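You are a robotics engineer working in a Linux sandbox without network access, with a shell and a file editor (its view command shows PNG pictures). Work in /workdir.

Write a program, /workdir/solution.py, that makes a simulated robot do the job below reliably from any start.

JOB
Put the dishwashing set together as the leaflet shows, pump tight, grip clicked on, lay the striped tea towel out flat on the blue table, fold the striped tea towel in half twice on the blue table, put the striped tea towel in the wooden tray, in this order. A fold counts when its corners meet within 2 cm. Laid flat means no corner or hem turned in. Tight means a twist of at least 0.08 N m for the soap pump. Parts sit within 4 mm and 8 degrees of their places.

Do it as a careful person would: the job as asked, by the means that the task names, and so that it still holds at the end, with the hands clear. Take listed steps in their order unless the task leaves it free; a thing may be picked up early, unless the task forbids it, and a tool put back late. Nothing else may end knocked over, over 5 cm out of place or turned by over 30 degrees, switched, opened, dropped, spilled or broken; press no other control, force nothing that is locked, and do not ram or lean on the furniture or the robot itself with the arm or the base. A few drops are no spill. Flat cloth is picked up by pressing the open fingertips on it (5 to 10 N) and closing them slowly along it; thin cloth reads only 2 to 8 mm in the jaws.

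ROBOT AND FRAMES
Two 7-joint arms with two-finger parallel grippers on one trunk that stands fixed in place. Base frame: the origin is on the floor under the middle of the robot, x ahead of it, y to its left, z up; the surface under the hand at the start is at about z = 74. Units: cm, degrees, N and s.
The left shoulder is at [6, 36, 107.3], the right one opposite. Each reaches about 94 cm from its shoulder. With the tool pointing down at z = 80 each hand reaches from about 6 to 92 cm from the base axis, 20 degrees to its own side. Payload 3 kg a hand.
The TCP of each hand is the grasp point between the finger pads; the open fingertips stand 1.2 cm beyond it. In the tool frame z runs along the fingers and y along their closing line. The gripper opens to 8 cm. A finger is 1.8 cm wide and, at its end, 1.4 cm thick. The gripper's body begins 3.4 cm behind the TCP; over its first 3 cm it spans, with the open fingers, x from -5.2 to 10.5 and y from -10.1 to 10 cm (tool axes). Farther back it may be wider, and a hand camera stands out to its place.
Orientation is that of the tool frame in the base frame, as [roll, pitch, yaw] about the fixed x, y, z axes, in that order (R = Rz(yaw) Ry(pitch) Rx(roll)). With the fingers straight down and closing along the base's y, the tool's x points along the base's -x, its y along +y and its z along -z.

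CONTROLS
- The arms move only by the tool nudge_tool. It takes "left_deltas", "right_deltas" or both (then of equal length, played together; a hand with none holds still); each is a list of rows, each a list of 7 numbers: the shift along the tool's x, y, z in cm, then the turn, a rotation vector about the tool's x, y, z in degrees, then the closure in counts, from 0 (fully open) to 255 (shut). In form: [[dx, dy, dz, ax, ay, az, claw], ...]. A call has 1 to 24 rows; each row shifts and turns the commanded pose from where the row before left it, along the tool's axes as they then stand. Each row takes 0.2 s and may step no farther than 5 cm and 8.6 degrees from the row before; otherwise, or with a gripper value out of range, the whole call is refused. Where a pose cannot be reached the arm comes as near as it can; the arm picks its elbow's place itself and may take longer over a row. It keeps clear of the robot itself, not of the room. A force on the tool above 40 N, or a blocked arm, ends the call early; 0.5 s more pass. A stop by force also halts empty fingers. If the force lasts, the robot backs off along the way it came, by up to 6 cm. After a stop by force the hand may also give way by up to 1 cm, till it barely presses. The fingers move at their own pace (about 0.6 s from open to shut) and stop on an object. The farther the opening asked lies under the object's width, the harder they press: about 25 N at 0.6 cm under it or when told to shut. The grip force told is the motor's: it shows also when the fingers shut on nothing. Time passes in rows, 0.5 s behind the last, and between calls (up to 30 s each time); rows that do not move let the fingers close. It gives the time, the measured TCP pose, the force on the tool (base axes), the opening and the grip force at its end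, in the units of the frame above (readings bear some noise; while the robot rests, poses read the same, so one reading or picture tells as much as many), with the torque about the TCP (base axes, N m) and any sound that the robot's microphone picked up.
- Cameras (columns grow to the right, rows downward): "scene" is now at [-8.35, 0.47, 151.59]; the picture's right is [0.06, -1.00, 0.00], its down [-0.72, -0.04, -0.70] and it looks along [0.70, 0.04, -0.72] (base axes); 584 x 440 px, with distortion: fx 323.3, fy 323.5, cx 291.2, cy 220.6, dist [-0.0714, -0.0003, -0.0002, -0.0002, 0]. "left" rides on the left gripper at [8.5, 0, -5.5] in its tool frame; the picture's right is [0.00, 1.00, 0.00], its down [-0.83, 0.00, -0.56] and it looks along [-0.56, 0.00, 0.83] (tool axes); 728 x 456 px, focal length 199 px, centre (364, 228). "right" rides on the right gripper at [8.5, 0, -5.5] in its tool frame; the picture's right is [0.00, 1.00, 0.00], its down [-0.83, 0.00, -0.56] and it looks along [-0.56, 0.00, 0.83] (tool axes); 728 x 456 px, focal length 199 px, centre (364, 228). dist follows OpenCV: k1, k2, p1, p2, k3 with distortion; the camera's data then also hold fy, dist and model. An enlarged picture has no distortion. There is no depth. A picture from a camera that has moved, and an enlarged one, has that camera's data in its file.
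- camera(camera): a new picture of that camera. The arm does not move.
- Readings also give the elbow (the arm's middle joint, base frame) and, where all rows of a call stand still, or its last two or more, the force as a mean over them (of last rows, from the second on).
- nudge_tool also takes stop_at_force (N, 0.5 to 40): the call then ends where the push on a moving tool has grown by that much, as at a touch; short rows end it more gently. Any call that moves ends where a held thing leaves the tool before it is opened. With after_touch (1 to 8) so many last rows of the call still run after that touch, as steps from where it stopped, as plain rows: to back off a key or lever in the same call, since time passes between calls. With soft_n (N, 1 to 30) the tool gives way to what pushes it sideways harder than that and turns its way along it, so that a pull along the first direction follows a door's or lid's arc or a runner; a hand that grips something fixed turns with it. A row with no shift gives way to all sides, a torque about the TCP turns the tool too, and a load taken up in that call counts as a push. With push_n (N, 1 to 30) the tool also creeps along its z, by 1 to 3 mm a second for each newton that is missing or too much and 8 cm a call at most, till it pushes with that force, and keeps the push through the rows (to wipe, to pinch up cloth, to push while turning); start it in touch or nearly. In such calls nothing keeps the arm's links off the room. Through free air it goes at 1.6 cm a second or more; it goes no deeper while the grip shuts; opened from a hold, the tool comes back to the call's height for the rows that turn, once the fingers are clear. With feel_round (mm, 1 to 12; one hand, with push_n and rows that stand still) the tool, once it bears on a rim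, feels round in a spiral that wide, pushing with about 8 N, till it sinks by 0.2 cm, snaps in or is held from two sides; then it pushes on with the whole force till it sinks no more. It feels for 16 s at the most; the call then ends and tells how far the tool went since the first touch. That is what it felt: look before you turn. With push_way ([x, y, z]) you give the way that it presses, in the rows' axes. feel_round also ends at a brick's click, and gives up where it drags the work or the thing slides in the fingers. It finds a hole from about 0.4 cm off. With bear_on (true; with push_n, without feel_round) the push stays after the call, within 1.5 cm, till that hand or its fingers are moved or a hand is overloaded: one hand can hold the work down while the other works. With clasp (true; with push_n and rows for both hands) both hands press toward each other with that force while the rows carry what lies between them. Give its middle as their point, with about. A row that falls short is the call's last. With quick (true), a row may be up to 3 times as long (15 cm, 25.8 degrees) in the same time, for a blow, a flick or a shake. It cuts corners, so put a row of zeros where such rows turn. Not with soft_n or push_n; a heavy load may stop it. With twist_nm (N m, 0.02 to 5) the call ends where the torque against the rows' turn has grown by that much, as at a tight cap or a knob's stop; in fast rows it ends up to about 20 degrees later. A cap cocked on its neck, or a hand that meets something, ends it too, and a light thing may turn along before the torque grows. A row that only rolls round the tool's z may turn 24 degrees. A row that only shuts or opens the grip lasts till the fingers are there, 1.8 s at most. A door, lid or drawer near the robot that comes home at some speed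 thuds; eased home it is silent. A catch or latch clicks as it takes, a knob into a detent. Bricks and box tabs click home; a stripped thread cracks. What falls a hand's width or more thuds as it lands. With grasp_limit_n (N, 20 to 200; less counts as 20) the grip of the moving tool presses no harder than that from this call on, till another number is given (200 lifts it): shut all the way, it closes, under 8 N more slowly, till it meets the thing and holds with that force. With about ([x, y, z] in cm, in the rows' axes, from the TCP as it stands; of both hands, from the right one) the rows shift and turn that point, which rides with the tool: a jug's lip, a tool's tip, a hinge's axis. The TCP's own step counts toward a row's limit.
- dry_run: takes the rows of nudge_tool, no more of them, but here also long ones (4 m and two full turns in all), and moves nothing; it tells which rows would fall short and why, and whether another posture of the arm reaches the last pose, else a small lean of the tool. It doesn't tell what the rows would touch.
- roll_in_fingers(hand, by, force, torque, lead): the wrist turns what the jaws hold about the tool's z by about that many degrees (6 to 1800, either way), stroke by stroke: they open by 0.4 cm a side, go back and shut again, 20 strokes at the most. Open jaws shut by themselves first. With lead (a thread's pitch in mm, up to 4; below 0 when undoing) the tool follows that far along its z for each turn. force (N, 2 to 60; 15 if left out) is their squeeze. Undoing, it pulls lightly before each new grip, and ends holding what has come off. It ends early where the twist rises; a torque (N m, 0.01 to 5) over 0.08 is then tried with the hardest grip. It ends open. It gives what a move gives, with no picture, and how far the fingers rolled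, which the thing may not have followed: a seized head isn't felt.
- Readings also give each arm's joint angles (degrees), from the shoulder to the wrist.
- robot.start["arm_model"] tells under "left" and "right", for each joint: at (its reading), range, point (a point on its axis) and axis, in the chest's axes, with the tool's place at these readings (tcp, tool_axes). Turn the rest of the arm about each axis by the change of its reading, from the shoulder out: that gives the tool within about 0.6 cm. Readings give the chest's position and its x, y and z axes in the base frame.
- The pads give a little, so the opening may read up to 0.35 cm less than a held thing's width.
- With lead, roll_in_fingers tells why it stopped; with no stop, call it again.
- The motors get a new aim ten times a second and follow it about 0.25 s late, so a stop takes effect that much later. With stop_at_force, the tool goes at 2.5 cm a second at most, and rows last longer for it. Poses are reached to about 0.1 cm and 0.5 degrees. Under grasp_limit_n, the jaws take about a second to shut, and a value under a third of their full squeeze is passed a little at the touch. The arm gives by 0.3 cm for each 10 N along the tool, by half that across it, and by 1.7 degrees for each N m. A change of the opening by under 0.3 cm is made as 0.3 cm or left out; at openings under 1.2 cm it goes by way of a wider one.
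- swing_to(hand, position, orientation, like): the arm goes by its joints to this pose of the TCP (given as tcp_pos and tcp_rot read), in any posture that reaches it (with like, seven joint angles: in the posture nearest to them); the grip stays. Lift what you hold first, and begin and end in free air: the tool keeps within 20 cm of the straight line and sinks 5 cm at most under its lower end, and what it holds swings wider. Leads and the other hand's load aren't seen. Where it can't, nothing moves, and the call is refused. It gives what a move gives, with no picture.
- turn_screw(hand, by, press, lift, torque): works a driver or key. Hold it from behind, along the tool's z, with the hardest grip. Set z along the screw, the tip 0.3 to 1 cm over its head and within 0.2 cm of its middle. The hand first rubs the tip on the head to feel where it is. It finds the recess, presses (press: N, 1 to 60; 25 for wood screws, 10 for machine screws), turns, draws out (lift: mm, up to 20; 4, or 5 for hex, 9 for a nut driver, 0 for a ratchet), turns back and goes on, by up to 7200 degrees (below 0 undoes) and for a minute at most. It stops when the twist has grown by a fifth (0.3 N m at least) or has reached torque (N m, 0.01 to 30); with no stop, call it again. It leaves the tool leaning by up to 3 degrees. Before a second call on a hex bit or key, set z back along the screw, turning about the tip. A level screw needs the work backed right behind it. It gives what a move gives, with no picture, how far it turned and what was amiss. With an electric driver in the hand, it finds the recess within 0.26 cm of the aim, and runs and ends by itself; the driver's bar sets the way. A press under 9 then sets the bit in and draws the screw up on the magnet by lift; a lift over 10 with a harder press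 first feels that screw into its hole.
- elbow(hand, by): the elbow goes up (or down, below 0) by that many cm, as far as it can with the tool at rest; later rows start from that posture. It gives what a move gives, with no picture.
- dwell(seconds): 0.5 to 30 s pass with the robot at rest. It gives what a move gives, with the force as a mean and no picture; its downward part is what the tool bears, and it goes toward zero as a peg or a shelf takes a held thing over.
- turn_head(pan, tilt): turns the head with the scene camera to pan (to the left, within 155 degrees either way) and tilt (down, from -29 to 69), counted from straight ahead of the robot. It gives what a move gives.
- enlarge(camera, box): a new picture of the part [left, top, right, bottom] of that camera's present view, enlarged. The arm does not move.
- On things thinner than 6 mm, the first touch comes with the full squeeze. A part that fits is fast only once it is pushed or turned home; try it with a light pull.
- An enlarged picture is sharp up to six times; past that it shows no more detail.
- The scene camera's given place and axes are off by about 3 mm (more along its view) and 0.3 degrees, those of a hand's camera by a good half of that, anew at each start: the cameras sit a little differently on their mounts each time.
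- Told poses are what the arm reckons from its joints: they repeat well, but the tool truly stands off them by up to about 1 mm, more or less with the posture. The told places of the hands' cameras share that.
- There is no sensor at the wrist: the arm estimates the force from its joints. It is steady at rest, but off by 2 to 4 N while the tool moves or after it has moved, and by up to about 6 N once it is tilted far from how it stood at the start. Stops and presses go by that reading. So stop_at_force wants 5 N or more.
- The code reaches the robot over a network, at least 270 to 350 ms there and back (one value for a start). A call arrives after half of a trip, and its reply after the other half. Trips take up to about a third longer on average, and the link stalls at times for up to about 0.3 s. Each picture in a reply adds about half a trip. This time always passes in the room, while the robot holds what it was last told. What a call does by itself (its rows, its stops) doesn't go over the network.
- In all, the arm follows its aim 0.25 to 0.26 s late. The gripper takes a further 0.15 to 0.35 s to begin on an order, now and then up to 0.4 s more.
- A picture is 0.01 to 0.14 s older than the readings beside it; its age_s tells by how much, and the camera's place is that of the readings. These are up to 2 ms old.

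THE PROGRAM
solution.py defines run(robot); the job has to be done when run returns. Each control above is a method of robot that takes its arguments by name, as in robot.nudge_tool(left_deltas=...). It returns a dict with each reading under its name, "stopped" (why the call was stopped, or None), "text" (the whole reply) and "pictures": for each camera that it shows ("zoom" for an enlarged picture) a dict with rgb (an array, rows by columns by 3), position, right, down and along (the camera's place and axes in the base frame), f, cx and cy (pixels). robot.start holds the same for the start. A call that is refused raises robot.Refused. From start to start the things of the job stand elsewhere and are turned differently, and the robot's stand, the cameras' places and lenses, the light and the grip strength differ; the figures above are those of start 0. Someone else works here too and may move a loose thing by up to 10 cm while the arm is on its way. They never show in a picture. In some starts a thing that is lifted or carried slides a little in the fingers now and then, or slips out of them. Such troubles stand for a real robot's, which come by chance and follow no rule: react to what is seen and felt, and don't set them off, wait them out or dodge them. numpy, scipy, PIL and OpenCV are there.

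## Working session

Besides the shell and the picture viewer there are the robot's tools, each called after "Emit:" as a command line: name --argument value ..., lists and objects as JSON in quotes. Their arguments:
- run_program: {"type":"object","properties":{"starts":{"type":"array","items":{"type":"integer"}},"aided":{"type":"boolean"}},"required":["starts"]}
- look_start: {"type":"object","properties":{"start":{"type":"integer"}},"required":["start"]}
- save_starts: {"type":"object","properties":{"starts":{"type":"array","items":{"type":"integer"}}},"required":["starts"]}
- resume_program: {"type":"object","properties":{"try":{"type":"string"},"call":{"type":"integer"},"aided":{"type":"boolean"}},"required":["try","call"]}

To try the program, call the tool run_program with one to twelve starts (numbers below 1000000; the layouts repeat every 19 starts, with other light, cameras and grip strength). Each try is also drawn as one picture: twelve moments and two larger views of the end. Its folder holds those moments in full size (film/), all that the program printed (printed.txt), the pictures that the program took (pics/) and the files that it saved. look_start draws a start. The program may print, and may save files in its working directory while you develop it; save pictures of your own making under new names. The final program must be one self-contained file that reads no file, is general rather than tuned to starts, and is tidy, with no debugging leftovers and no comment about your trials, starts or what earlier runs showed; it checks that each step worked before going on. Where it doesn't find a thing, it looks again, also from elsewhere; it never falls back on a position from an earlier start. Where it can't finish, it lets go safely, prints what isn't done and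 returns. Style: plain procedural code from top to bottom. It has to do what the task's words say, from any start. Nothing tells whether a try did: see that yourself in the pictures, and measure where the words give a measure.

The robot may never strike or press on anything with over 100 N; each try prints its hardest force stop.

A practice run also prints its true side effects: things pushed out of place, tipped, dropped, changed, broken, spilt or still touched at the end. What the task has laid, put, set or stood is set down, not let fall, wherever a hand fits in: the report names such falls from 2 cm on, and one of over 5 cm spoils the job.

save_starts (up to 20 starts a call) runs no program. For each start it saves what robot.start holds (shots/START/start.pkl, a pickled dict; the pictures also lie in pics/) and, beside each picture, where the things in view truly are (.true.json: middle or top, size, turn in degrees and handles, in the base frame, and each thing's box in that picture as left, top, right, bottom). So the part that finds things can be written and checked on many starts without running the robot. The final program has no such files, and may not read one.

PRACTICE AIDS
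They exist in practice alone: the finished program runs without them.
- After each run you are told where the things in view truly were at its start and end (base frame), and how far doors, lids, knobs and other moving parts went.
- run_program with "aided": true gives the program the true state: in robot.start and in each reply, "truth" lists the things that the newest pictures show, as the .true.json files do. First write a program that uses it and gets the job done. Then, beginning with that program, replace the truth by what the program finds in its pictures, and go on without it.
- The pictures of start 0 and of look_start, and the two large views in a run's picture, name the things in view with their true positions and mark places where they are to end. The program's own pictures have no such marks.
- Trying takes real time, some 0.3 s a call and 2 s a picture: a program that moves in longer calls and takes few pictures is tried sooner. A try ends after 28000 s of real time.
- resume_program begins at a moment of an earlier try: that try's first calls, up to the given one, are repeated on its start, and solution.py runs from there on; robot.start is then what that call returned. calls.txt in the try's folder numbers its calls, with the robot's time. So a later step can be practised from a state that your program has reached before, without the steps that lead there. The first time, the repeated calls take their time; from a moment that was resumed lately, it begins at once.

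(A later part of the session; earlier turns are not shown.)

```bash
cd /workdir && cat src/i_cloth.py src/j_spread.py
```

```text
# ---------------------------------------------------------------- seeing the towel

LENGTH, WIDTH = 45.0, 31.0
STRIPE_PERIOD, YELLOW_WIDTH = WIDTH / 8, 1.55
CELL = 0.2
CORNER_LIKE = 0.5

# The table from above, in cells from an origin: where the towel lies, and where it is yellow.
Chart = namedtuple("Chart", "origin cloth yellow")

# A tip of the towel's outline: how much it looks like a corner lying flat (0 to 1), the ways of its long and short
# edge, and whether its outermost stripe is yellow.
Tip = namedtuple("Tip", "place score long short yellow")


def cloth_coloured(view, pixels):
    _, red, blue = np.moveaxis(sample(view["shades"], pixels), -1, 0)
    return (red - blue > 0.19) & (np.abs(red - 0.12 + 0.2 * blue) < 0.1) & inside(view, pixels)


def chart_of(view, height=0.2):
    (front, back), (right, left) = world["table"]
    grid = floor_grid((front, back), (right, left), CELL) + [0, 0, height]
    pixels = project(view, grid)
    light, _, blue = np.moveaxis(sample(view["shades"], pixels), -1, 0)
    hidden, tray = (sample(silhouette(view, things).astype(np.float32), pixels) > 0.5
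                    for things in (bodies("tray") + view["blockers"], [(MODELS["tray"], world["things"]["tray"])]))
    cloth = cloth_coloured(view, pixels) & ~hidden
    yellow = ndimage.binary_opening(cloth & (blue < -0.72))
    cloth &= (ndimage.distance_transform_edt(~yellow) < 4.5 / CELL) & (~tray | (light > -0.4) | (blue < -0.6))
    labels, count = ndimage.label(ndimage.binary_opening(ndimage.binary_closing(cloth, iterations=2), iterations=2))
    largest = labels == 1 + np.bincount(labels[yellow], minlength=count + 2)[1:].argmax()
    cloth = ndimage.binary_fill_holes(ndimage.binary_closing(cloth) & ndimage.binary_dilation(largest, iterations=4))
    return Chart(np.array([front, right]), cloth, yellow & cloth)


def read(chart, layer, points):
    cells = np.rint((points - chart.origin) / CELL).astype(int)
    return layer[np.clip(cells[..., 0], 0, layer.shape[0] - 1), np.clip(cells[..., 1], 0, layer.shape[1] - 1)]


def cloth_points(chart):
    return chart.origin + CELL * np.argwhere(chart.cloth)


def rim_points(chart):
    contours = cv2.findContours(chart.cloth.astype(np.uint8), cv2.RETR_EXTERNAL, cv2.CHAIN_APPROX_NONE)[0]
    return chart.origin + CELL * max(contours, key=cv2.contourArea)[:, 0, ::-1]


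def patch(firsts, seconds):
    return np.stack(np.meshgrid(firsts, seconds), -1).reshape(-1, 2)


def as_corner(chart, place):
    """The corner that best matches the chart about this place."""
    places = place + patch(*[np.arange(-0.8, 0.9, 0.2)] * 2)
    axes = np.array([turn(z=angle)[:2, :2].T * [[1], [side]] for angle in range(0, 360, 5) for side in (1, -1)])
    along, off = np.arange(0.4, 4.2, 0.6), [-0.45, -1.0]
    inner = patch(along[::2], np.arange(0.35, 5.3, 0.45))

    def shown(layer, points):
        return read(chart, layer, places[:, None, None] + points @ axes)

    shape = (shown(chart.cloth, np.r_[patch(along, [0.35]), patch([0.35], along)]).mean(-1)
             * (1 - shown(chart.cloth, patch(along, off)).mean(-1)) * (1 - shown(chart.cloth, patch(off, along)).mean(-1)))
    yellow = shown(chart.yellow, inner)
    patterns = [(inner[:, 1] + lead) % STRIPE_PERIOD < YELLOW_WIDTH for lead in (YELLOW_WIDTH, 0)]
    scores = np.array([shape * (yellow[..., pattern].mean(-1) - yellow[..., ~pattern].mean(-1)) for pattern in patterns])
    colour, where, which = np.unravel_index(scores.argmax(), scores.shape)
    return Tip(places[where], scores.max(), *axes[which], bool(colour))


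def tips_of(chart):
    """The pointed places of the towel's outline, the best corners first."""
    rim = rim_points(chart)
    share = read(chart, ndimage.gaussian_filter(chart.cloth.astype(float), 1.5 / CELL), rim)
    pointed = (share == ndimage.minimum_filter1d(share, int(4 / CELL), mode="wrap")) & (share < 0.42)
    return sorted((as_corner(chart, place) for place in rim[pointed]), key=lambda tip: -tip.score)


def edge_run(chart, tip):
    """How far from the corner its long edge lies on top: so far its outermost stripe goes on unbroken."""
    steps = np.arange(1.5, LENGTH, 0.5)
    slope, bend = patch(np.arange(-0.25, 0.26, 0.02), np.arange(-0.012, 0.0121, 0.001)).T[..., None]
    points = tip.place + steps[:, None] * tip.long + (0.9 + slope * steps + bend * steps ** 2)[..., None] * tip.short
    same = read(chart, chart.yellow if tip.yellow else chart.cloth & ~chart.yellow, points)
    return 1.5 + 0.5 * np.cumprod(same[:, 1:] | same[:, :-1], axis=1).sum(1).max()


def leads_to(chart, tip, place):
    """Whether the tip is a corner whose long edge lies on top and runs to the place."""
    offset = place - tip.place
    return (tip.score > CORNER_LIKE and LENGTH - 11 < np.linalg.norm(offset) < LENGTH + 2 and unit(offset) @ tip.long > 0.85
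            and edge_run(chart, tip) > LENGTH / 2)


def oblong(chart):
    """The corners of the smallest rectangle round the towel, in turn, the first two on a side along the stripes."""
    corners = cv2.boxPoints(cv2.minAreaRect(rim_points(chart).astype(np.float32))).astype(float)
    points = cloth_points(chart)
    changes = [(read(chart, chart.yellow, points) != read(chart, chart.yellow, points + unit(corners[k + 1] - corners[k]))).mean()
               for k in (0, 1)]
    return np.roll(corners, -np.argmin(changes), axis=0)


def sides_of(corners):
    """The rectangle's size along and across the stripes."""
    return np.linalg.norm(np.diff(corners[:3], axis=0), axis=1)


def spans(chart, corners):
    """The towel's size at many places between the corners: along the first side, and across it."""
    sizes = []
    for first, second, third, fourth in (corners, np.roll(corners, -1, 0)):
        margin = 2 / np.linalg.norm(fourth - first)
        shares = np.linspace(margin, 1 - margin, 12)[:, None]
        starts, ends = first + shares * (fourth - first), second + shares * (third - second)
        steps = np.arange(-4, np.linalg.norm(second - first) + 4, 0.1)[:, None, None]
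        sizes.append(0.1 * read(chart, chart.cloth, starts + steps * unit(ends - starts)).sum(0))
    return sizes


def flat_corners(chart, tips):
    """The towel's own corners, in the order of oblong, if it lies flat with no corner or hem turned in; else None."""
    clear = [tip for tip in tips if tip.score > 0.75]
    if len(clear) < 4:
        return None
    clear = [min(clear, key=lambda tip: np.linalg.norm(tip.place - corner)) for corner in oblong(chart)]
    corners = np.array([tip.place for tip in clear])
    if sides_of(corners).min() < WIDTH / 2 or not clear[0].yellow == clear[1].yellow != clear[2].yellow == clear[3].yellow:
        return None
    lengths, widths = spans(chart, corners)
    note("flat", fmt(lengths, 1), fmt(widths, 1))
    return corners if lengths.min() > LENGTH - 1.6 and widths.min() > WIDTH - 1.4 else None


def lies_folded(chart, width):
    """Whether the towel is half as long as when flat and that wide, with its layers even."""
    corners = oblong(chart)
    lengths, widths = spans(chart, corners)
    note("folded", fmt(sides_of(corners), 1), fmt(lengths, 1), fmt(widths, 1))
    excess = sides_of(corners) - [LENGTH / 2, width]
    return excess.max() < 2.5 and np.median(lengths) > LENGTH / 2 - 2.5 and np.median(widths) > width - 2# ---------------------------------------------------------------- handling cloth

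INSET = 1.2
HALF_FINGER = 0.7
CORNER_PINCH = 5.0
TOUCHING = TABLE + 1.3
OTHER = {"left": "right", "right": "left"}
INWARD = {"left": -90.0, "right": 90.0}

# A pinch: the tool's pose and the opening as the fingertips touch, and how far the hand slides along its y while
# they close. At an edge it slides so that the inner finger stands still and the outer one draws the hem in.
Pinch = namedtuple("Pinch", "pose width slide camera_out")
holding = {}


def spot(depth, width, height=0.0):
    """The place so far behind the table's front edge, to the left of the tray's rim, and over the fingertips' touch."""
    return np.array([world["table"][0][0] + depth, world["tray rim"] + width, TOUCHING + height])


def over_tray(points, margin=0.0):
    """Which of the places lie within the tray's rim."""
    tray = world["things"]["tray"]
    return (np.abs((points - tray[:2, 3]) @ tray[:2, :2]) < np.add([14, 10.5], margin)).all(1)


def in_range(hand, pose):
    return 23 < arm_stretch(hand, pose) < 68


def leaning(hand, pose):
    """The pose, leaning from or to the shoulder as little as the arm needs to get there."""
    axis = np.cross([*unit(pose[:2, 3] - SHOULDERS[hand]), 0], [0, 0, 1])
    poses = [shift(*pose[:3, 3]) @ turn(*lean * axis) @ shift(*-pose[:3, 3]) @ pose for lean in sorted(range(-30, 72, 2), key=abs)]
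    return next((pose for pose in poses if in_range(hand, pose)), poses[-1])


def reaching(hand, position, yaw):
    """The pose with the fingers down and that yaw, as nearly as the arm can."""
    twist = wrist_turn(hand, pointing_down(position, yaw))
    return leaning(hand, pointing_down(position, yaw + np.clip(twist, -135, 135) - twist))


def hand_points(pose):
    shares = np.indices((5, 9, 4)).reshape(3, -1).T / [4, 8, 3]
    return apply(pose, np.concatenate([low + shares * np.subtract(high, low) for low, high in HAND_BOXES]))


def plan_pinch(hand, centre, closing, camera_side, width, slide=0.0, other=None, best_tilt=0.0):
    """A pinch about the centre with the fingers closing, and the hand sliding, that way; or None.

    The camera goes to its side if the wrist allows. The hand tilts as far as it has to for reach and for room.
    """
    points = obstacles() if other is None else np.r_[obstacles(), hand_points(other)]
    points = points[(points[:, 2] > TABLE + 0.8) & ~over_tray(points[:, :2])]
    sides = sorted((1, -1), key=lambda side: side * (closing[1] * camera_side[0] - closing[0] * camera_side[1]))
    for side in sides:
        for tilt in sorted(range(-18, 40, 3), key=lambda tilt: abs(tilt - best_tilt)):
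            pose = pointing_down([*centre, TOUCHING], heading(side * closing) - 90, tilt)
            pose[:2, 3] -= 1.2 * pose[:2, 2]
            stops = pose, raised(pose, 5), pose @ shift(y=side * slide)
            if (abs(wrist_turn(hand, pose)) < 142 and all(in_range(hand, stop) for stop in stops)
                    and min(clearance(stop, HAND_BOXES, points) for stop in stops) > 1
                    and clearance(pose, finger_boxes(0, width), points) > 0.2):
                return Pinch(pose, width, side * slide, side == sides[0])
    return None


def pinch_at_edge(hand, outer, inward, camera_side, width, other=None):
    """The pinch in which the outer fingertip starts at that place and draws the cloth inward; or None."""
    return plan_pinch(hand, outer + (width / 2 + HALF_FINGER) * inward, inward, camera_side, width, width / 2, other)


def pinch_at_tip(hand, chart, tip, other=None):
    """The pinch that takes the towel by this tip, with both fingertips on cloth; or None."""
    if tip.score > CORNER_LIKE:
        outer, inward, away = tip.place + INSET * (tip.long + tip.short), tip.short, -tip.long
    else:
        deep = chart.origin + CELL * np.argwhere(ndimage.binary_erosion(chart.cloth, iterations=int(1.8 / CELL)))
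        distances = np.linalg.norm(deep - tip.place, axis=1)
        outer = deep[distances.argmin()]
        inward, away = unit(deep[distances < distances.min() + 7].mean(0) - outer), SHOULDERS[hand] - outer
    return pinch_at_edge(hand, outer, inward, away, CORNER_PINCH, other)


def move_both(goals, step=4.0, **options):
    """Moves the hands together, each to its goal. Gives why they stopped early, or None."""
    count = max(len(between(hand, tool(hand), goal, step)) for hand, goal in goals.items())
    return play({hand: between(hand, tool(hand), goal, count=count) for hand, goal in goals.items()}, **options)


def press_along(shifts, widths, force):
    """Presses on the cloth while each hand moves by its shift, in the tool's axes, and the fingers go through the widths.

    Gives why that stopped early, or None.
    """
    rows = {hand + "_deltas": [[*map(float, np.divide(offset, len(widths))), 0, 0, 0, claw_for(width)] for width in widths]
            for hand, offset in shifts.items()}
    state["claw"].update(dict.fromkeys(shifts, claw_for(widths[-1])))
    return command("nudge_tool", **rows, push_n=force, grasp_limit_n=200)["stopped"]


def close_along(hand, goal, widths):
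    """Takes the hand to the goal without pressing, while the fingers go through the widths. Gives why it stopped early, or None."""
    rows = rows_for(hand, between(hand, tool(hand), goal, count=len(widths)))
    state["claw"][hand] = claw_for(widths[-1])
    rows = [[*row[:6], claw_for(width)] for row, width in zip(rows, widths)]
    return command("nudge_tool", **{hand + "_deltas": rows}, grasp_limit_n=200)["stopped"]


def press_on(poses, width, force):
    """Brings the fingertips, that far apart, down on the cloth till they press with the force."""
    for hand, pose in poses.items():
        state["claw"][hand] = claw_for(width)
        travel(hand, raised(pose, 7))
    move_both({hand: raised(pose, 2) for hand, pose in poses.items()}, step=2.0)
    move_both({hand: raised(pose, 0.2) for hand, pose in poses.items()}, step=0.6, stop_at_force=6)
    for _ in range(3):
        press_along(dict.fromkeys(poses, (0, 0, 0)), [width] * 4, force)
        if min(state["reading"][hand + "_contact_force"][2] for hand in poses) > force - 2.5:
            break
    note("pressed", *poses)


def take_hold(pinches, lift=3.0):
    """Presses the open fingertips on the cloth, closes them along it and lifts it a little.

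    A pinch that has caught too little is smoothed out and made anew.
    """
    if not all(pinches.values()):
        raise Setback("the hands cannot get at the towel")
    holding.update(pinches)
    hands, width = list(pinches), max(pinch.width for pinch in pinches.values())
    for force in (8, 10, 10):
        for hand, pinch in pinches.items():
            note("take", hand, fmt(pose_numbers(hand, pinch.pose), 1), pinch.slide, width)
        press_on({hand: pinch.pose for hand, pinch in pinches.items()}, width, force)
        if press_along({hand: (0, pinch.slide, 0) for hand, pinch in pinches.items()}, np.linspace(width, 0, 9)[1:], force):
            press_along(dict.fromkeys(pinches, (0, 0, 0)), [0] * 3, force)
        note("pinch", *pinches)
        pinches = {hand: pinch for hand, pinch in pinches.items() if opening(hand) < 0.15}
        if not pinches:
            return carry_cloth({hand: raised(tool(hand), lift) for hand in hands}, step=1.2)
        press_along({hand: (0, -0.8 * pinch.slide, 0) for hand, pinch in pinches.items()}, np.linspace(0, 0.8 * width, 6)[1:], 5)
        move_both({hand: raised(tool(hand), 4) for hand in pinches})
    raise Setback("the fingers got no good hold of the towel")


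def carry_cloth(goals, step=4.0, **options):
    stopped = move_both(goals, step, **options)
    if any(opening(hand) < 0.1 for hand in goals) or (stopped and not options):
        raise Setback(f"the towel slipped or was held fast: {stopped}")


def yaw_of(hand):
    return pose_numbers(hand, tool(hand))[3]


def lifted(hand, height):
    return reaching(hand, tool(hand)[:3, 3] + [0, 0, height], yaw_of(hand))


def release(*hands, wipe=(0, 0)):
    """Opens the fingers, moves them on by the wipe so that what they held falls that way, and lifts the hands."""
    for hand in hands:
        del holding[hand]
        state["claw"][hand] = claw_for(max(opening(hand), 3.5))
    play({hand: [tool(hand)] * 3 for hand in hands})
    if np.any(wipe):
        move_both({hand: shift(*wipe) @ tool(hand) for hand in hands}, step=1.0)
    move_both({hand: raised(tool(hand), 4) for hand in hands}, step=2.0)
    move_both({hand: lifted(hand, 8) for hand in hands})


def stand_back(hand):
    """Parks the hand, and untwists its arm."""
    pose = PARKED[hand]
    if np.linalg.norm(tool(hand)[:3, 3] - pose[:3, 3]) > 2:
        move(hand, lifted(hand, max(100 - tool(hand)[2, 3], 0)), pose)
    if abs(state["reading"][hand + "_joint angles"][2]) > 15:
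        command("swing_to", hand=hand, position=pose[:3, 3].tolist(), like=UNTWISTED,
                orientation=Rotation.from_matrix(pose[:3, :3]).as_euler("xyz", degrees=True).tolist())


def see_towel(hand="left", height=0.2):
    """Looks down on the towel with that hand: the left over the towel's place, the right over the tray; then elsewhere."""
    places = [("left", spot(17, 24)), ("right", spot(20, -11)), ("left", spot(17, 55)), ("right", spot(38, 10))]
    for hand, (x, y, _) in sorted(places, key=lambda place: place is not places[hand == "right"]):
        if hand in holding:
            continue
        if OTHER[hand] not in holding:
            stand_back(OTHER[hand])
        travel(hand, overhead(hand, x, y, 34))
        view = look(hand, [x, y, TABLE], 25)
        view["blockers"] += [(dict(solids=[box(*zip(*corners)) for corners in HAND_BOXES + finger_boxes(0, 1)]), tool(OTHER[hand]))]
        chart = chart_of(view, height)
        if chart.cloth.sum() * CELL ** 2 > 80:
            tips = tips_of(chart)
            note("chart", view, chart, tips)
            return chart, tips
    raise Setback("the towel was not seen")


# ---------------------------------------------------------------- laying the towel out

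LEFT = LENGTH + 2.5
HANGING = WIDTH - INSET - HALF_FINGER - CORNER_PINCH


def string_out():
    """Lets the towel hang from the right hand, then draws it along the table, so that its lowest corner trails."""
    carry_cloth({"right": lifted("right", 28)})
    for width, height in ((38, 54), (38, 50), (16, 30), (-12, 8)):
        carry_cloth({"right": reaching("right", spot(16, width, height), 60)}, step=3.0)


def side_by_side(depth, height, span):
    """The poses in which the hands hold the towel up along the table, the left one over its left edge."""
    poses = {}
    for hand, width in (("left", LEFT - INSET), ("right", LEFT - INSET - span)):
        yaw = INWARD[hand] if holding[hand].camera_out else -INWARD[hand]
        poses[hand] = reaching(hand, spot(depth, width, height), yaw)
    return poses


def stretch():
    """Lifts the towel by both pinches and draws it taut. Gives the span between the hands."""
    span = max(np.linalg.norm(tool("left")[:2, 3] - tool("right")[:2, 3]) - 4, 24)
    carry_cloth({hand: lifted(hand, 8) for hand in holding})
    carry_cloth(side_by_side(16, 38, span))
    carry_cloth(side_by_side(16, 38, np.hypot(LENGTH, WIDTH)), stop_at_force=6)
    span = np.linalg.norm(tool("left")[:3, 3] - tool("right")[:3, 3]) - 0.7
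    note("span", span)
    carry_cloth(side_by_side(16, 38, span))
    return span


def lay_down(span, end):
    """Lays the hanging towel down by drawing it across the table, till the hands are at that depth."""
    way = np.sign(end - 16)
    carry_cloth(side_by_side(16 - 14 * way, HANGING + 2, span))
    carry_cloth(side_by_side(16 + 11 * way, 4.5, span), step=2.5)
    carry_cloth(side_by_side(end, 4 + 0.7 * way, span), step=1.5)


def spread(span):
    """Lays the towel, held by a long edge, out flat.

    The held hem would end up tucked under. So it is let go past the table's front edge, where it falls open,
    and the towel is then drawn back under the fingertips.
    """
    lay_down(span, -0.5)
    release("left", "right")
    ends = {hand: plan_pinch(hand, spot(30, LEFT - width)[:2], np.array([0, 1]), np.array([-1, 0]), 6)
            for hand, width in (("left", 7), ("right", LENGTH - 7))}
    if not all(ends.values()):
        raise Setback("the hands have no room to draw the towel back")
    press_on({hand: shift(x=-12) @ end.pose for hand, end in ends.items()}, 6, 6)
    press_along({hand: 12 * end.pose[0, :3] for hand, end in ends.items()}, [6] * 15, 6)
    move_both({hand: raised(tool(hand), 8) for hand in ends}, step=2.0)


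def take_first(hand, chart, tips):
    """Pinches the first of the tips that the hand can get at. Gives that tip."""
    other = tool(OTHER[hand]) if OTHER[hand] in holding else None
    for tip in tips:
        pinch = pinch_at_tip(hand, chart, tip, other)
        if pinch:
            note("tip", fmt(tip.place, 1), "%.2f" % tip.score)
            if other is None:
                stand_back(OTHER[hand])
            take_hold({hand: pinch})
            return tip
    raise Setback(f"the {hand} hand cannot get at the towel")


def lay_by_edge(chart, tips):
    """If a long edge lies open from corner to corner, lays the towel anew by it. Gives whether one did."""
    edges = [(left, right) for left in tips for right in tips if left.place[1] > right.place[1] + 20 and left.yellow == right.yellow
             and leads_to(chart, left, right.place) and leads_to(chart, right, left.place)]
    for left, right in sorted(edges, key=lambda edge: -edge[0].score - edge[1].score):
        pinches = {"left": pinch_at_tip("left", chart, left), "right": pinch_at_tip("right", chart, right)}
        if all(pinches.values()):
            take_hold(pinches)
            spread(stretch())
            return True
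    return False


def open_out(chart, tips):
    """Takes a corner, finds the other end of its long edge, and lays the towel out by both."""
    first = take_first("right", chart, sorted(tips, key=lambda tip: -tip.score - 0.004 * tip.place[1]))
    single = first.score > 0.7 and opening("right") < 0.36
    string_out()
    way = -np.sign(np.linalg.det([first.long, first.short]))
    for attempt in range(3 if single else 0):
        chart, tips = see_towel()
        held = tool("right")[:2, 3]
        ends = sorted((tip for tip in tips if np.linalg.norm(tip.place - held) > 24),
                      key=lambda tip: -np.linalg.norm(tip.place - held) - 8 * tip.score - 50 * leads_to(chart, tip, held))
        take_first("left", chart, ends)
        span = stretch()
        if LENGTH - 6 < span < LENGTH - 0.5:
            return spread(span)
        lay_down(span, 16 + 12 * way * (-1) ** attempt)
        release("left")
    release("right")
```

```bash
cd /workdir && cat src/k_fold.py src/l_run.py
```

```text
# ---------------------------------------------------------------- folding the towel and putting it away

ROUNDS = 24
CREASE_PINCH, RIDGE_PINCH, RIDGE_WIDTH, HOVER = 7.0, 5.4, 2.9, 0.45
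BOTH_LAYERS, TAUT = 0.28, 1.2
FIRST_LEAD, SECOND_LEAD = 0.4, 0.25

# The way of the folded towel's closed corner into the tray: depth, width and height as for spot, and where the corner
# points. The arc swings the trailing towel round by a quarter turn, as the tray needs it.
WAY_INTO_TRAY = [(34, 12, 2.5, -55), (31, 3, 3.5, -80), (26, -13, 4, -103), (20, -17.5, 3.5, -120), (11.3, -18, 2, -143)]


def short_ends(corners):
    """The middles of the towel's two ends: the left one, then the right one."""
    return np.array(sorted([(corners[1] + corners[2]) / 2, (corners[3] + corners[0]) / 2], key=lambda end: -end[1]))


def on_middle_line(chart, place, across):
    """The point near the place that lies on the towel's long middle line, which is the border of a yellow stripe."""
    points = cloth_points(chart)
    offsets, yellow = (points - place) @ across, read(chart, chart.yellow, points)
    near = yellow & (np.abs(offsets) < 1.5 * STRIPE_PERIOD) & (np.linalg.norm(points - place, axis=1) < 2.2 * STRIPE_PERIOD)
    stripe = np.angle(np.exp(2j * np.pi * offsets[near] / STRIPE_PERIOD).sum()) * STRIPE_PERIOD / (2 * np.pi)
    border = stripe - np.sign(offsets.mean() - offsets[yellow].mean()) * YELLOW_WIDTH / 2
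    note("middle", fmt(place), "%.2f" % wrap(border, STRIPE_PERIOD))
    return place + np.clip(wrap(border, STRIPE_PERIOD), -1, 1) * across


def drape(pinches, end):
    """The hands' poses that fold the flat towel at the pinches.

    They lift it till its halves hang back to back, and lay it down by drawing it to the right, up to the end.
    It comes down at a low slope, so that its hems are swept behind it.
    """
    middle = np.mean([pinch.pose[:2, 3] for pinch in pinches.values()], axis=0)
    hanging = (LENGTH - pinches["right"].width) / 2
    turned = turn(z=wrap(90 - heading(pinches["right"].pose[:2, 1]), 180))
    stops = [(hanging + 8.5, hanging + 3), (hanging - 1.5, hanging - 2.5), (3, 2.5), (0, 1)]
    moves = [shift(z=hanging + 3)] + [shift(*end + [0, short], height) @ turned @ shift(*-middle) for short, height in stops]
    return [{hand: leaning(hand, move @ pinch.pose) for hand, pinch in pinches.items()} for move in moves]


def fold_across(corners):
    """Lays the flat towel's ends on each other, with the crease to the right. The nearer hand may lean out of the way."""
    near, far = sorted(corners.reshape(2, 2, 2).mean(1) + [0, FIRST_LEAD], key=lambda edge: edge[0])
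    line = unit(far - near)
    across = np.array([-line[1], line[0]])
    end = spot(WIDTH / 2 + 4, np.clip(-11 - world["tray rim"], 11, 22))[:2]

    def shortfall(pinches):
        stops = drape(pinches, end)
        return trial_shortfall([stops[0], {hand: pinch.pose for hand, pinch in pinches.items()}, *stops])

    for hand in OTHER:
        stand_back(hand)
    options = [{hand: plan_pinch(hand, far - 1.4 * line, across, line, 6),
                OTHER[hand]: plan_pinch(OTHER[hand], near + 1.5 * line, across, line, 6, best_tilt=tilt)}
               for tilt in (0, 12, 24, 36) for hand in sorted(OTHER, key=lambda hand: abs(SHOULDERS[hand][1] - far[1]))]
    options = [pinches for pinches in options if all(pinches.values())]
    if not options:
        raise Setback("the hands cannot get at the towel")
    pinches = min(options, key=shortfall)
    take_hold(pinches)
    for goals in drape(pinches, end):
        carry_cloth(goals, step=2.0)
    release(*pinches, wipe=(0, -4.5))


def take_ridge(pinch):
    """Gathers a ridge of both layers under the left fingertips, and shuts them on it just off the table.

    Pressing all the way, they would draw in more of the upper layer than of the lower one.
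    """
    holding["left"] = pinch
    press_on({"left": pinch.pose}, RIDGE_PINCH, 5)
    note("ridge", 0)
    press_along({"left": (0, 0, 0)}, np.linspace(RIDGE_PINCH, RIDGE_WIDTH, 4)[1:], 5)
    move("left", raised(pinch.pose, tool("left")[2, 3] - pinch.pose[2, 3] + HOVER))
    note("ridge", 1)
    set_fingers("left", 0, grasp_limit_n=200)
    note("ridge", 2)
    if opening("left") < BOTH_LAYERS:
        press_along({"left": (0, 0, 0)}, [1, 1, *np.linspace(1, RIDGE_PINCH, 5)], 5)
        raise Setback("the fingers did not get both layers of the towel")


def lay_over_edge():
    """Lifts the towel by its ridge, draws that taut so that pleats fall open, and lays it down doubled.

    The hems are hung past the table's front edge and drawn back over it, so that none gets tucked in.
    """
    line = tool("right")[:3, 3] - tool("left")[:3, 3]
    start = (tool("right")[:3, 3] - spot(0, 0))[:2]
    stops = [(depth, 26, height, 0) for depth, height in ((-3.5, 17), (-3.5, 9), (8, 3), (21, 2.5), (24.2, 1))]
    for depth, width, height, pull in [(*start, 16, 0), (*start, 16, TAUT), *stops]:
        goals = {}
        for hand, beside in (("left", np.linalg.norm(line) + pull), ("right", 0)):
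            pose = turn(z=-90 - heading(line)) @ holding[hand].pose
            pose[:3, 3] = spot(depth, width + beside, height)
            goals[hand] = leaning(hand, pose)
        carry_cloth(goals, step=0.3 if pull else 2.0)
        note("layers", depth, height, opening("left"), opening("right"))
    release("left", "right", wipe=(4.5, 0))


def fold_along(chart):
    """Lays the once folded towel's long edges on each other.

    The right hand first raises the closed end, which ridges up both layers together as far as the open end.
    """
    left, right = short_ends(oblong(chart))
    line = unit(right - left)
    across = np.array([-line[1], line[0]])
    left, right = (on_middle_line(chart, place, across) - [SECOND_LEAD, 0] for place in (left + 3.2 * line, right - 2.2 * line))
    for hand in OTHER:
        stand_back(hand)
    ridge = plan_pinch("left", left, across, -line, RIDGE_PINCH)
    if not ridge:
        raise Setback("the left hand cannot get at the towel")
    take_hold({"right": plan_pinch("right", right, across, line, CREASE_PINCH)}, lift=5)
    take_ridge(ridge)
    lay_over_edge()


def see_tray():
    """Notes where the tray is now. The towel may hide much of it."""
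    stand_back("left")
    for offset in ((0, 0), (-6, 8), (6, -8)):
        x, y = middle_of("tray")[:2] + offset
        if find([look_down("right", x, y, 34)], "tray", around((x, y), 14), least=CONFIRMED):
            world["tray rim"] = middle_of("tray")[1] + 11
            return
    raise Setback("the tray was not found")


def take_all_layers(corner, inward):
    """Squeezes the corner between fingertips that graze the table on either side of it."""
    pinch = plan_pinch("right", corner + 2.1 * inward, np.array([-inward[1], inward[0]]), -inward, 8)
    if not pinch:
        raise Setback("the right hand cannot get at the towel")
    holding["right"], state["claw"]["right"] = pinch, 0
    travel("right", raised(pinch.pose, 5))
    move("right", raised(pinch.pose, 1), step=2.0)
    move("right", raised(pinch.pose, -0.6), step=0.15, stop_at_force=6)
    move("right", raised(tool("right"), 0.02))
    stopped = close_along("right", shift(*1.4 * inward) @ tool("right"), np.linspace(8, 0, 15)[1:])
    set_fingers("right", 0, grasp_limit_n=200)
    note("pinch", "right")
    if stopped or opening("right") < 0.15:
        raise Setback("the fingers got no good hold of the towel")


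def put_in_tray(chart):
    """Takes the folded towel by its closed corner and draws it over the rim into the tray."""
    corners = oblong(chart)
    closed = np.argmax(corners[:, 0] - corners[:, 1])
    corner, opposite = corners[closed], corners[closed - 2]
    stand_back("left")
    take_all_layers(corner, unit(unit(corners[closed - 1] - corner) + unit(corners[closed - 3] - corner)))
    grasp = turn(z=-heading(corner - opposite)) @ shift(*-tool("right")[:3, 3]) @ tool("right")
    carry_cloth({"right": raised(tool("right"), 2.5)}, step=1.5)
    tray = world["things"]["tray"]
    moved = shift(*tray[:2, 3]) @ turn(z=wrap(heading(tray[:2, 0]), 180)) @ shift(*-spot(20, -11)[:2])
    for depth, width, height, pointing in WAY_INTO_TRAY:
        carry_cloth({"right": leaning("right", moved @ shift(*spot(depth, width, height)) @ turn(z=pointing) @ grasp)}, step=1.5)
    move("right", raised(tool("right"), -0.8))
    set_fingers("right", 4.5)
    release("right")


def do_towel(done):
    """Looks at the towel again and again, and each time takes the next step from how it lies. Notes the steps done."""
    world["towel"] = np.zeros((0, 3))
    tried, unsure = 0, True
    for _ in range(ROUNDS):
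        try:
            if unsure or tried >= 2:
                unsure = False
                see_tray()
            chart, tips = see_towel("right" if tried == 3 else "left", 0.2 + 0.4 * tried)
            corners = flat_corners(chart, tips)
            if tried >= 2 and lies_folded(chart, WIDTH / 2):
                done.add("fold")
                if over_tray(rim_points(chart), 1.5).all():
                    done.add("tray")
                    return
                tried = 3
                put_in_tray(chart)
            elif tried >= 1 and lies_folded(chart, WIDTH):
                tried = 2
                fold_along(chart)
            elif corners is not None:
                done.add("flat")
                tried = 1
                fold_across(corners)
            else:
                done -= {"flat", "fold"}
                tried = 0
                if not lay_by_edge(chart, tips):
                    open_out(chart, tips)
        except Setback as setback:
            note("SETBACK", setback)
            unsure = True
            if holding:
                release(*holding)


# ---------------------------------------------------------------- the job

STEPS = {"set": "put the dishwashing set together", "flat": "lay the towel out flat", "fold": "fold the towel twice",
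         "tray": "put the towel in the tray"}


def run(robot):
    state.update(robot=robot, reading=robot.start)
    done = set()
    try:
        survey()
        assemble()
        done.add("set")
        do_towel(done)
    except Setback as setback:
        print("Stopped:", setback)
    try:
        if holding:
            release(*holding)
        if state["hold"] and "set" not in done:
            free_hand()
        for hand in PARKED:
            stand_back(hand)
    except Setback as setback:
        print("The hands could not be parked:", setback)
    for step, words in STEPS.items():
        if step not in done:
            print("Not done:", words)
```

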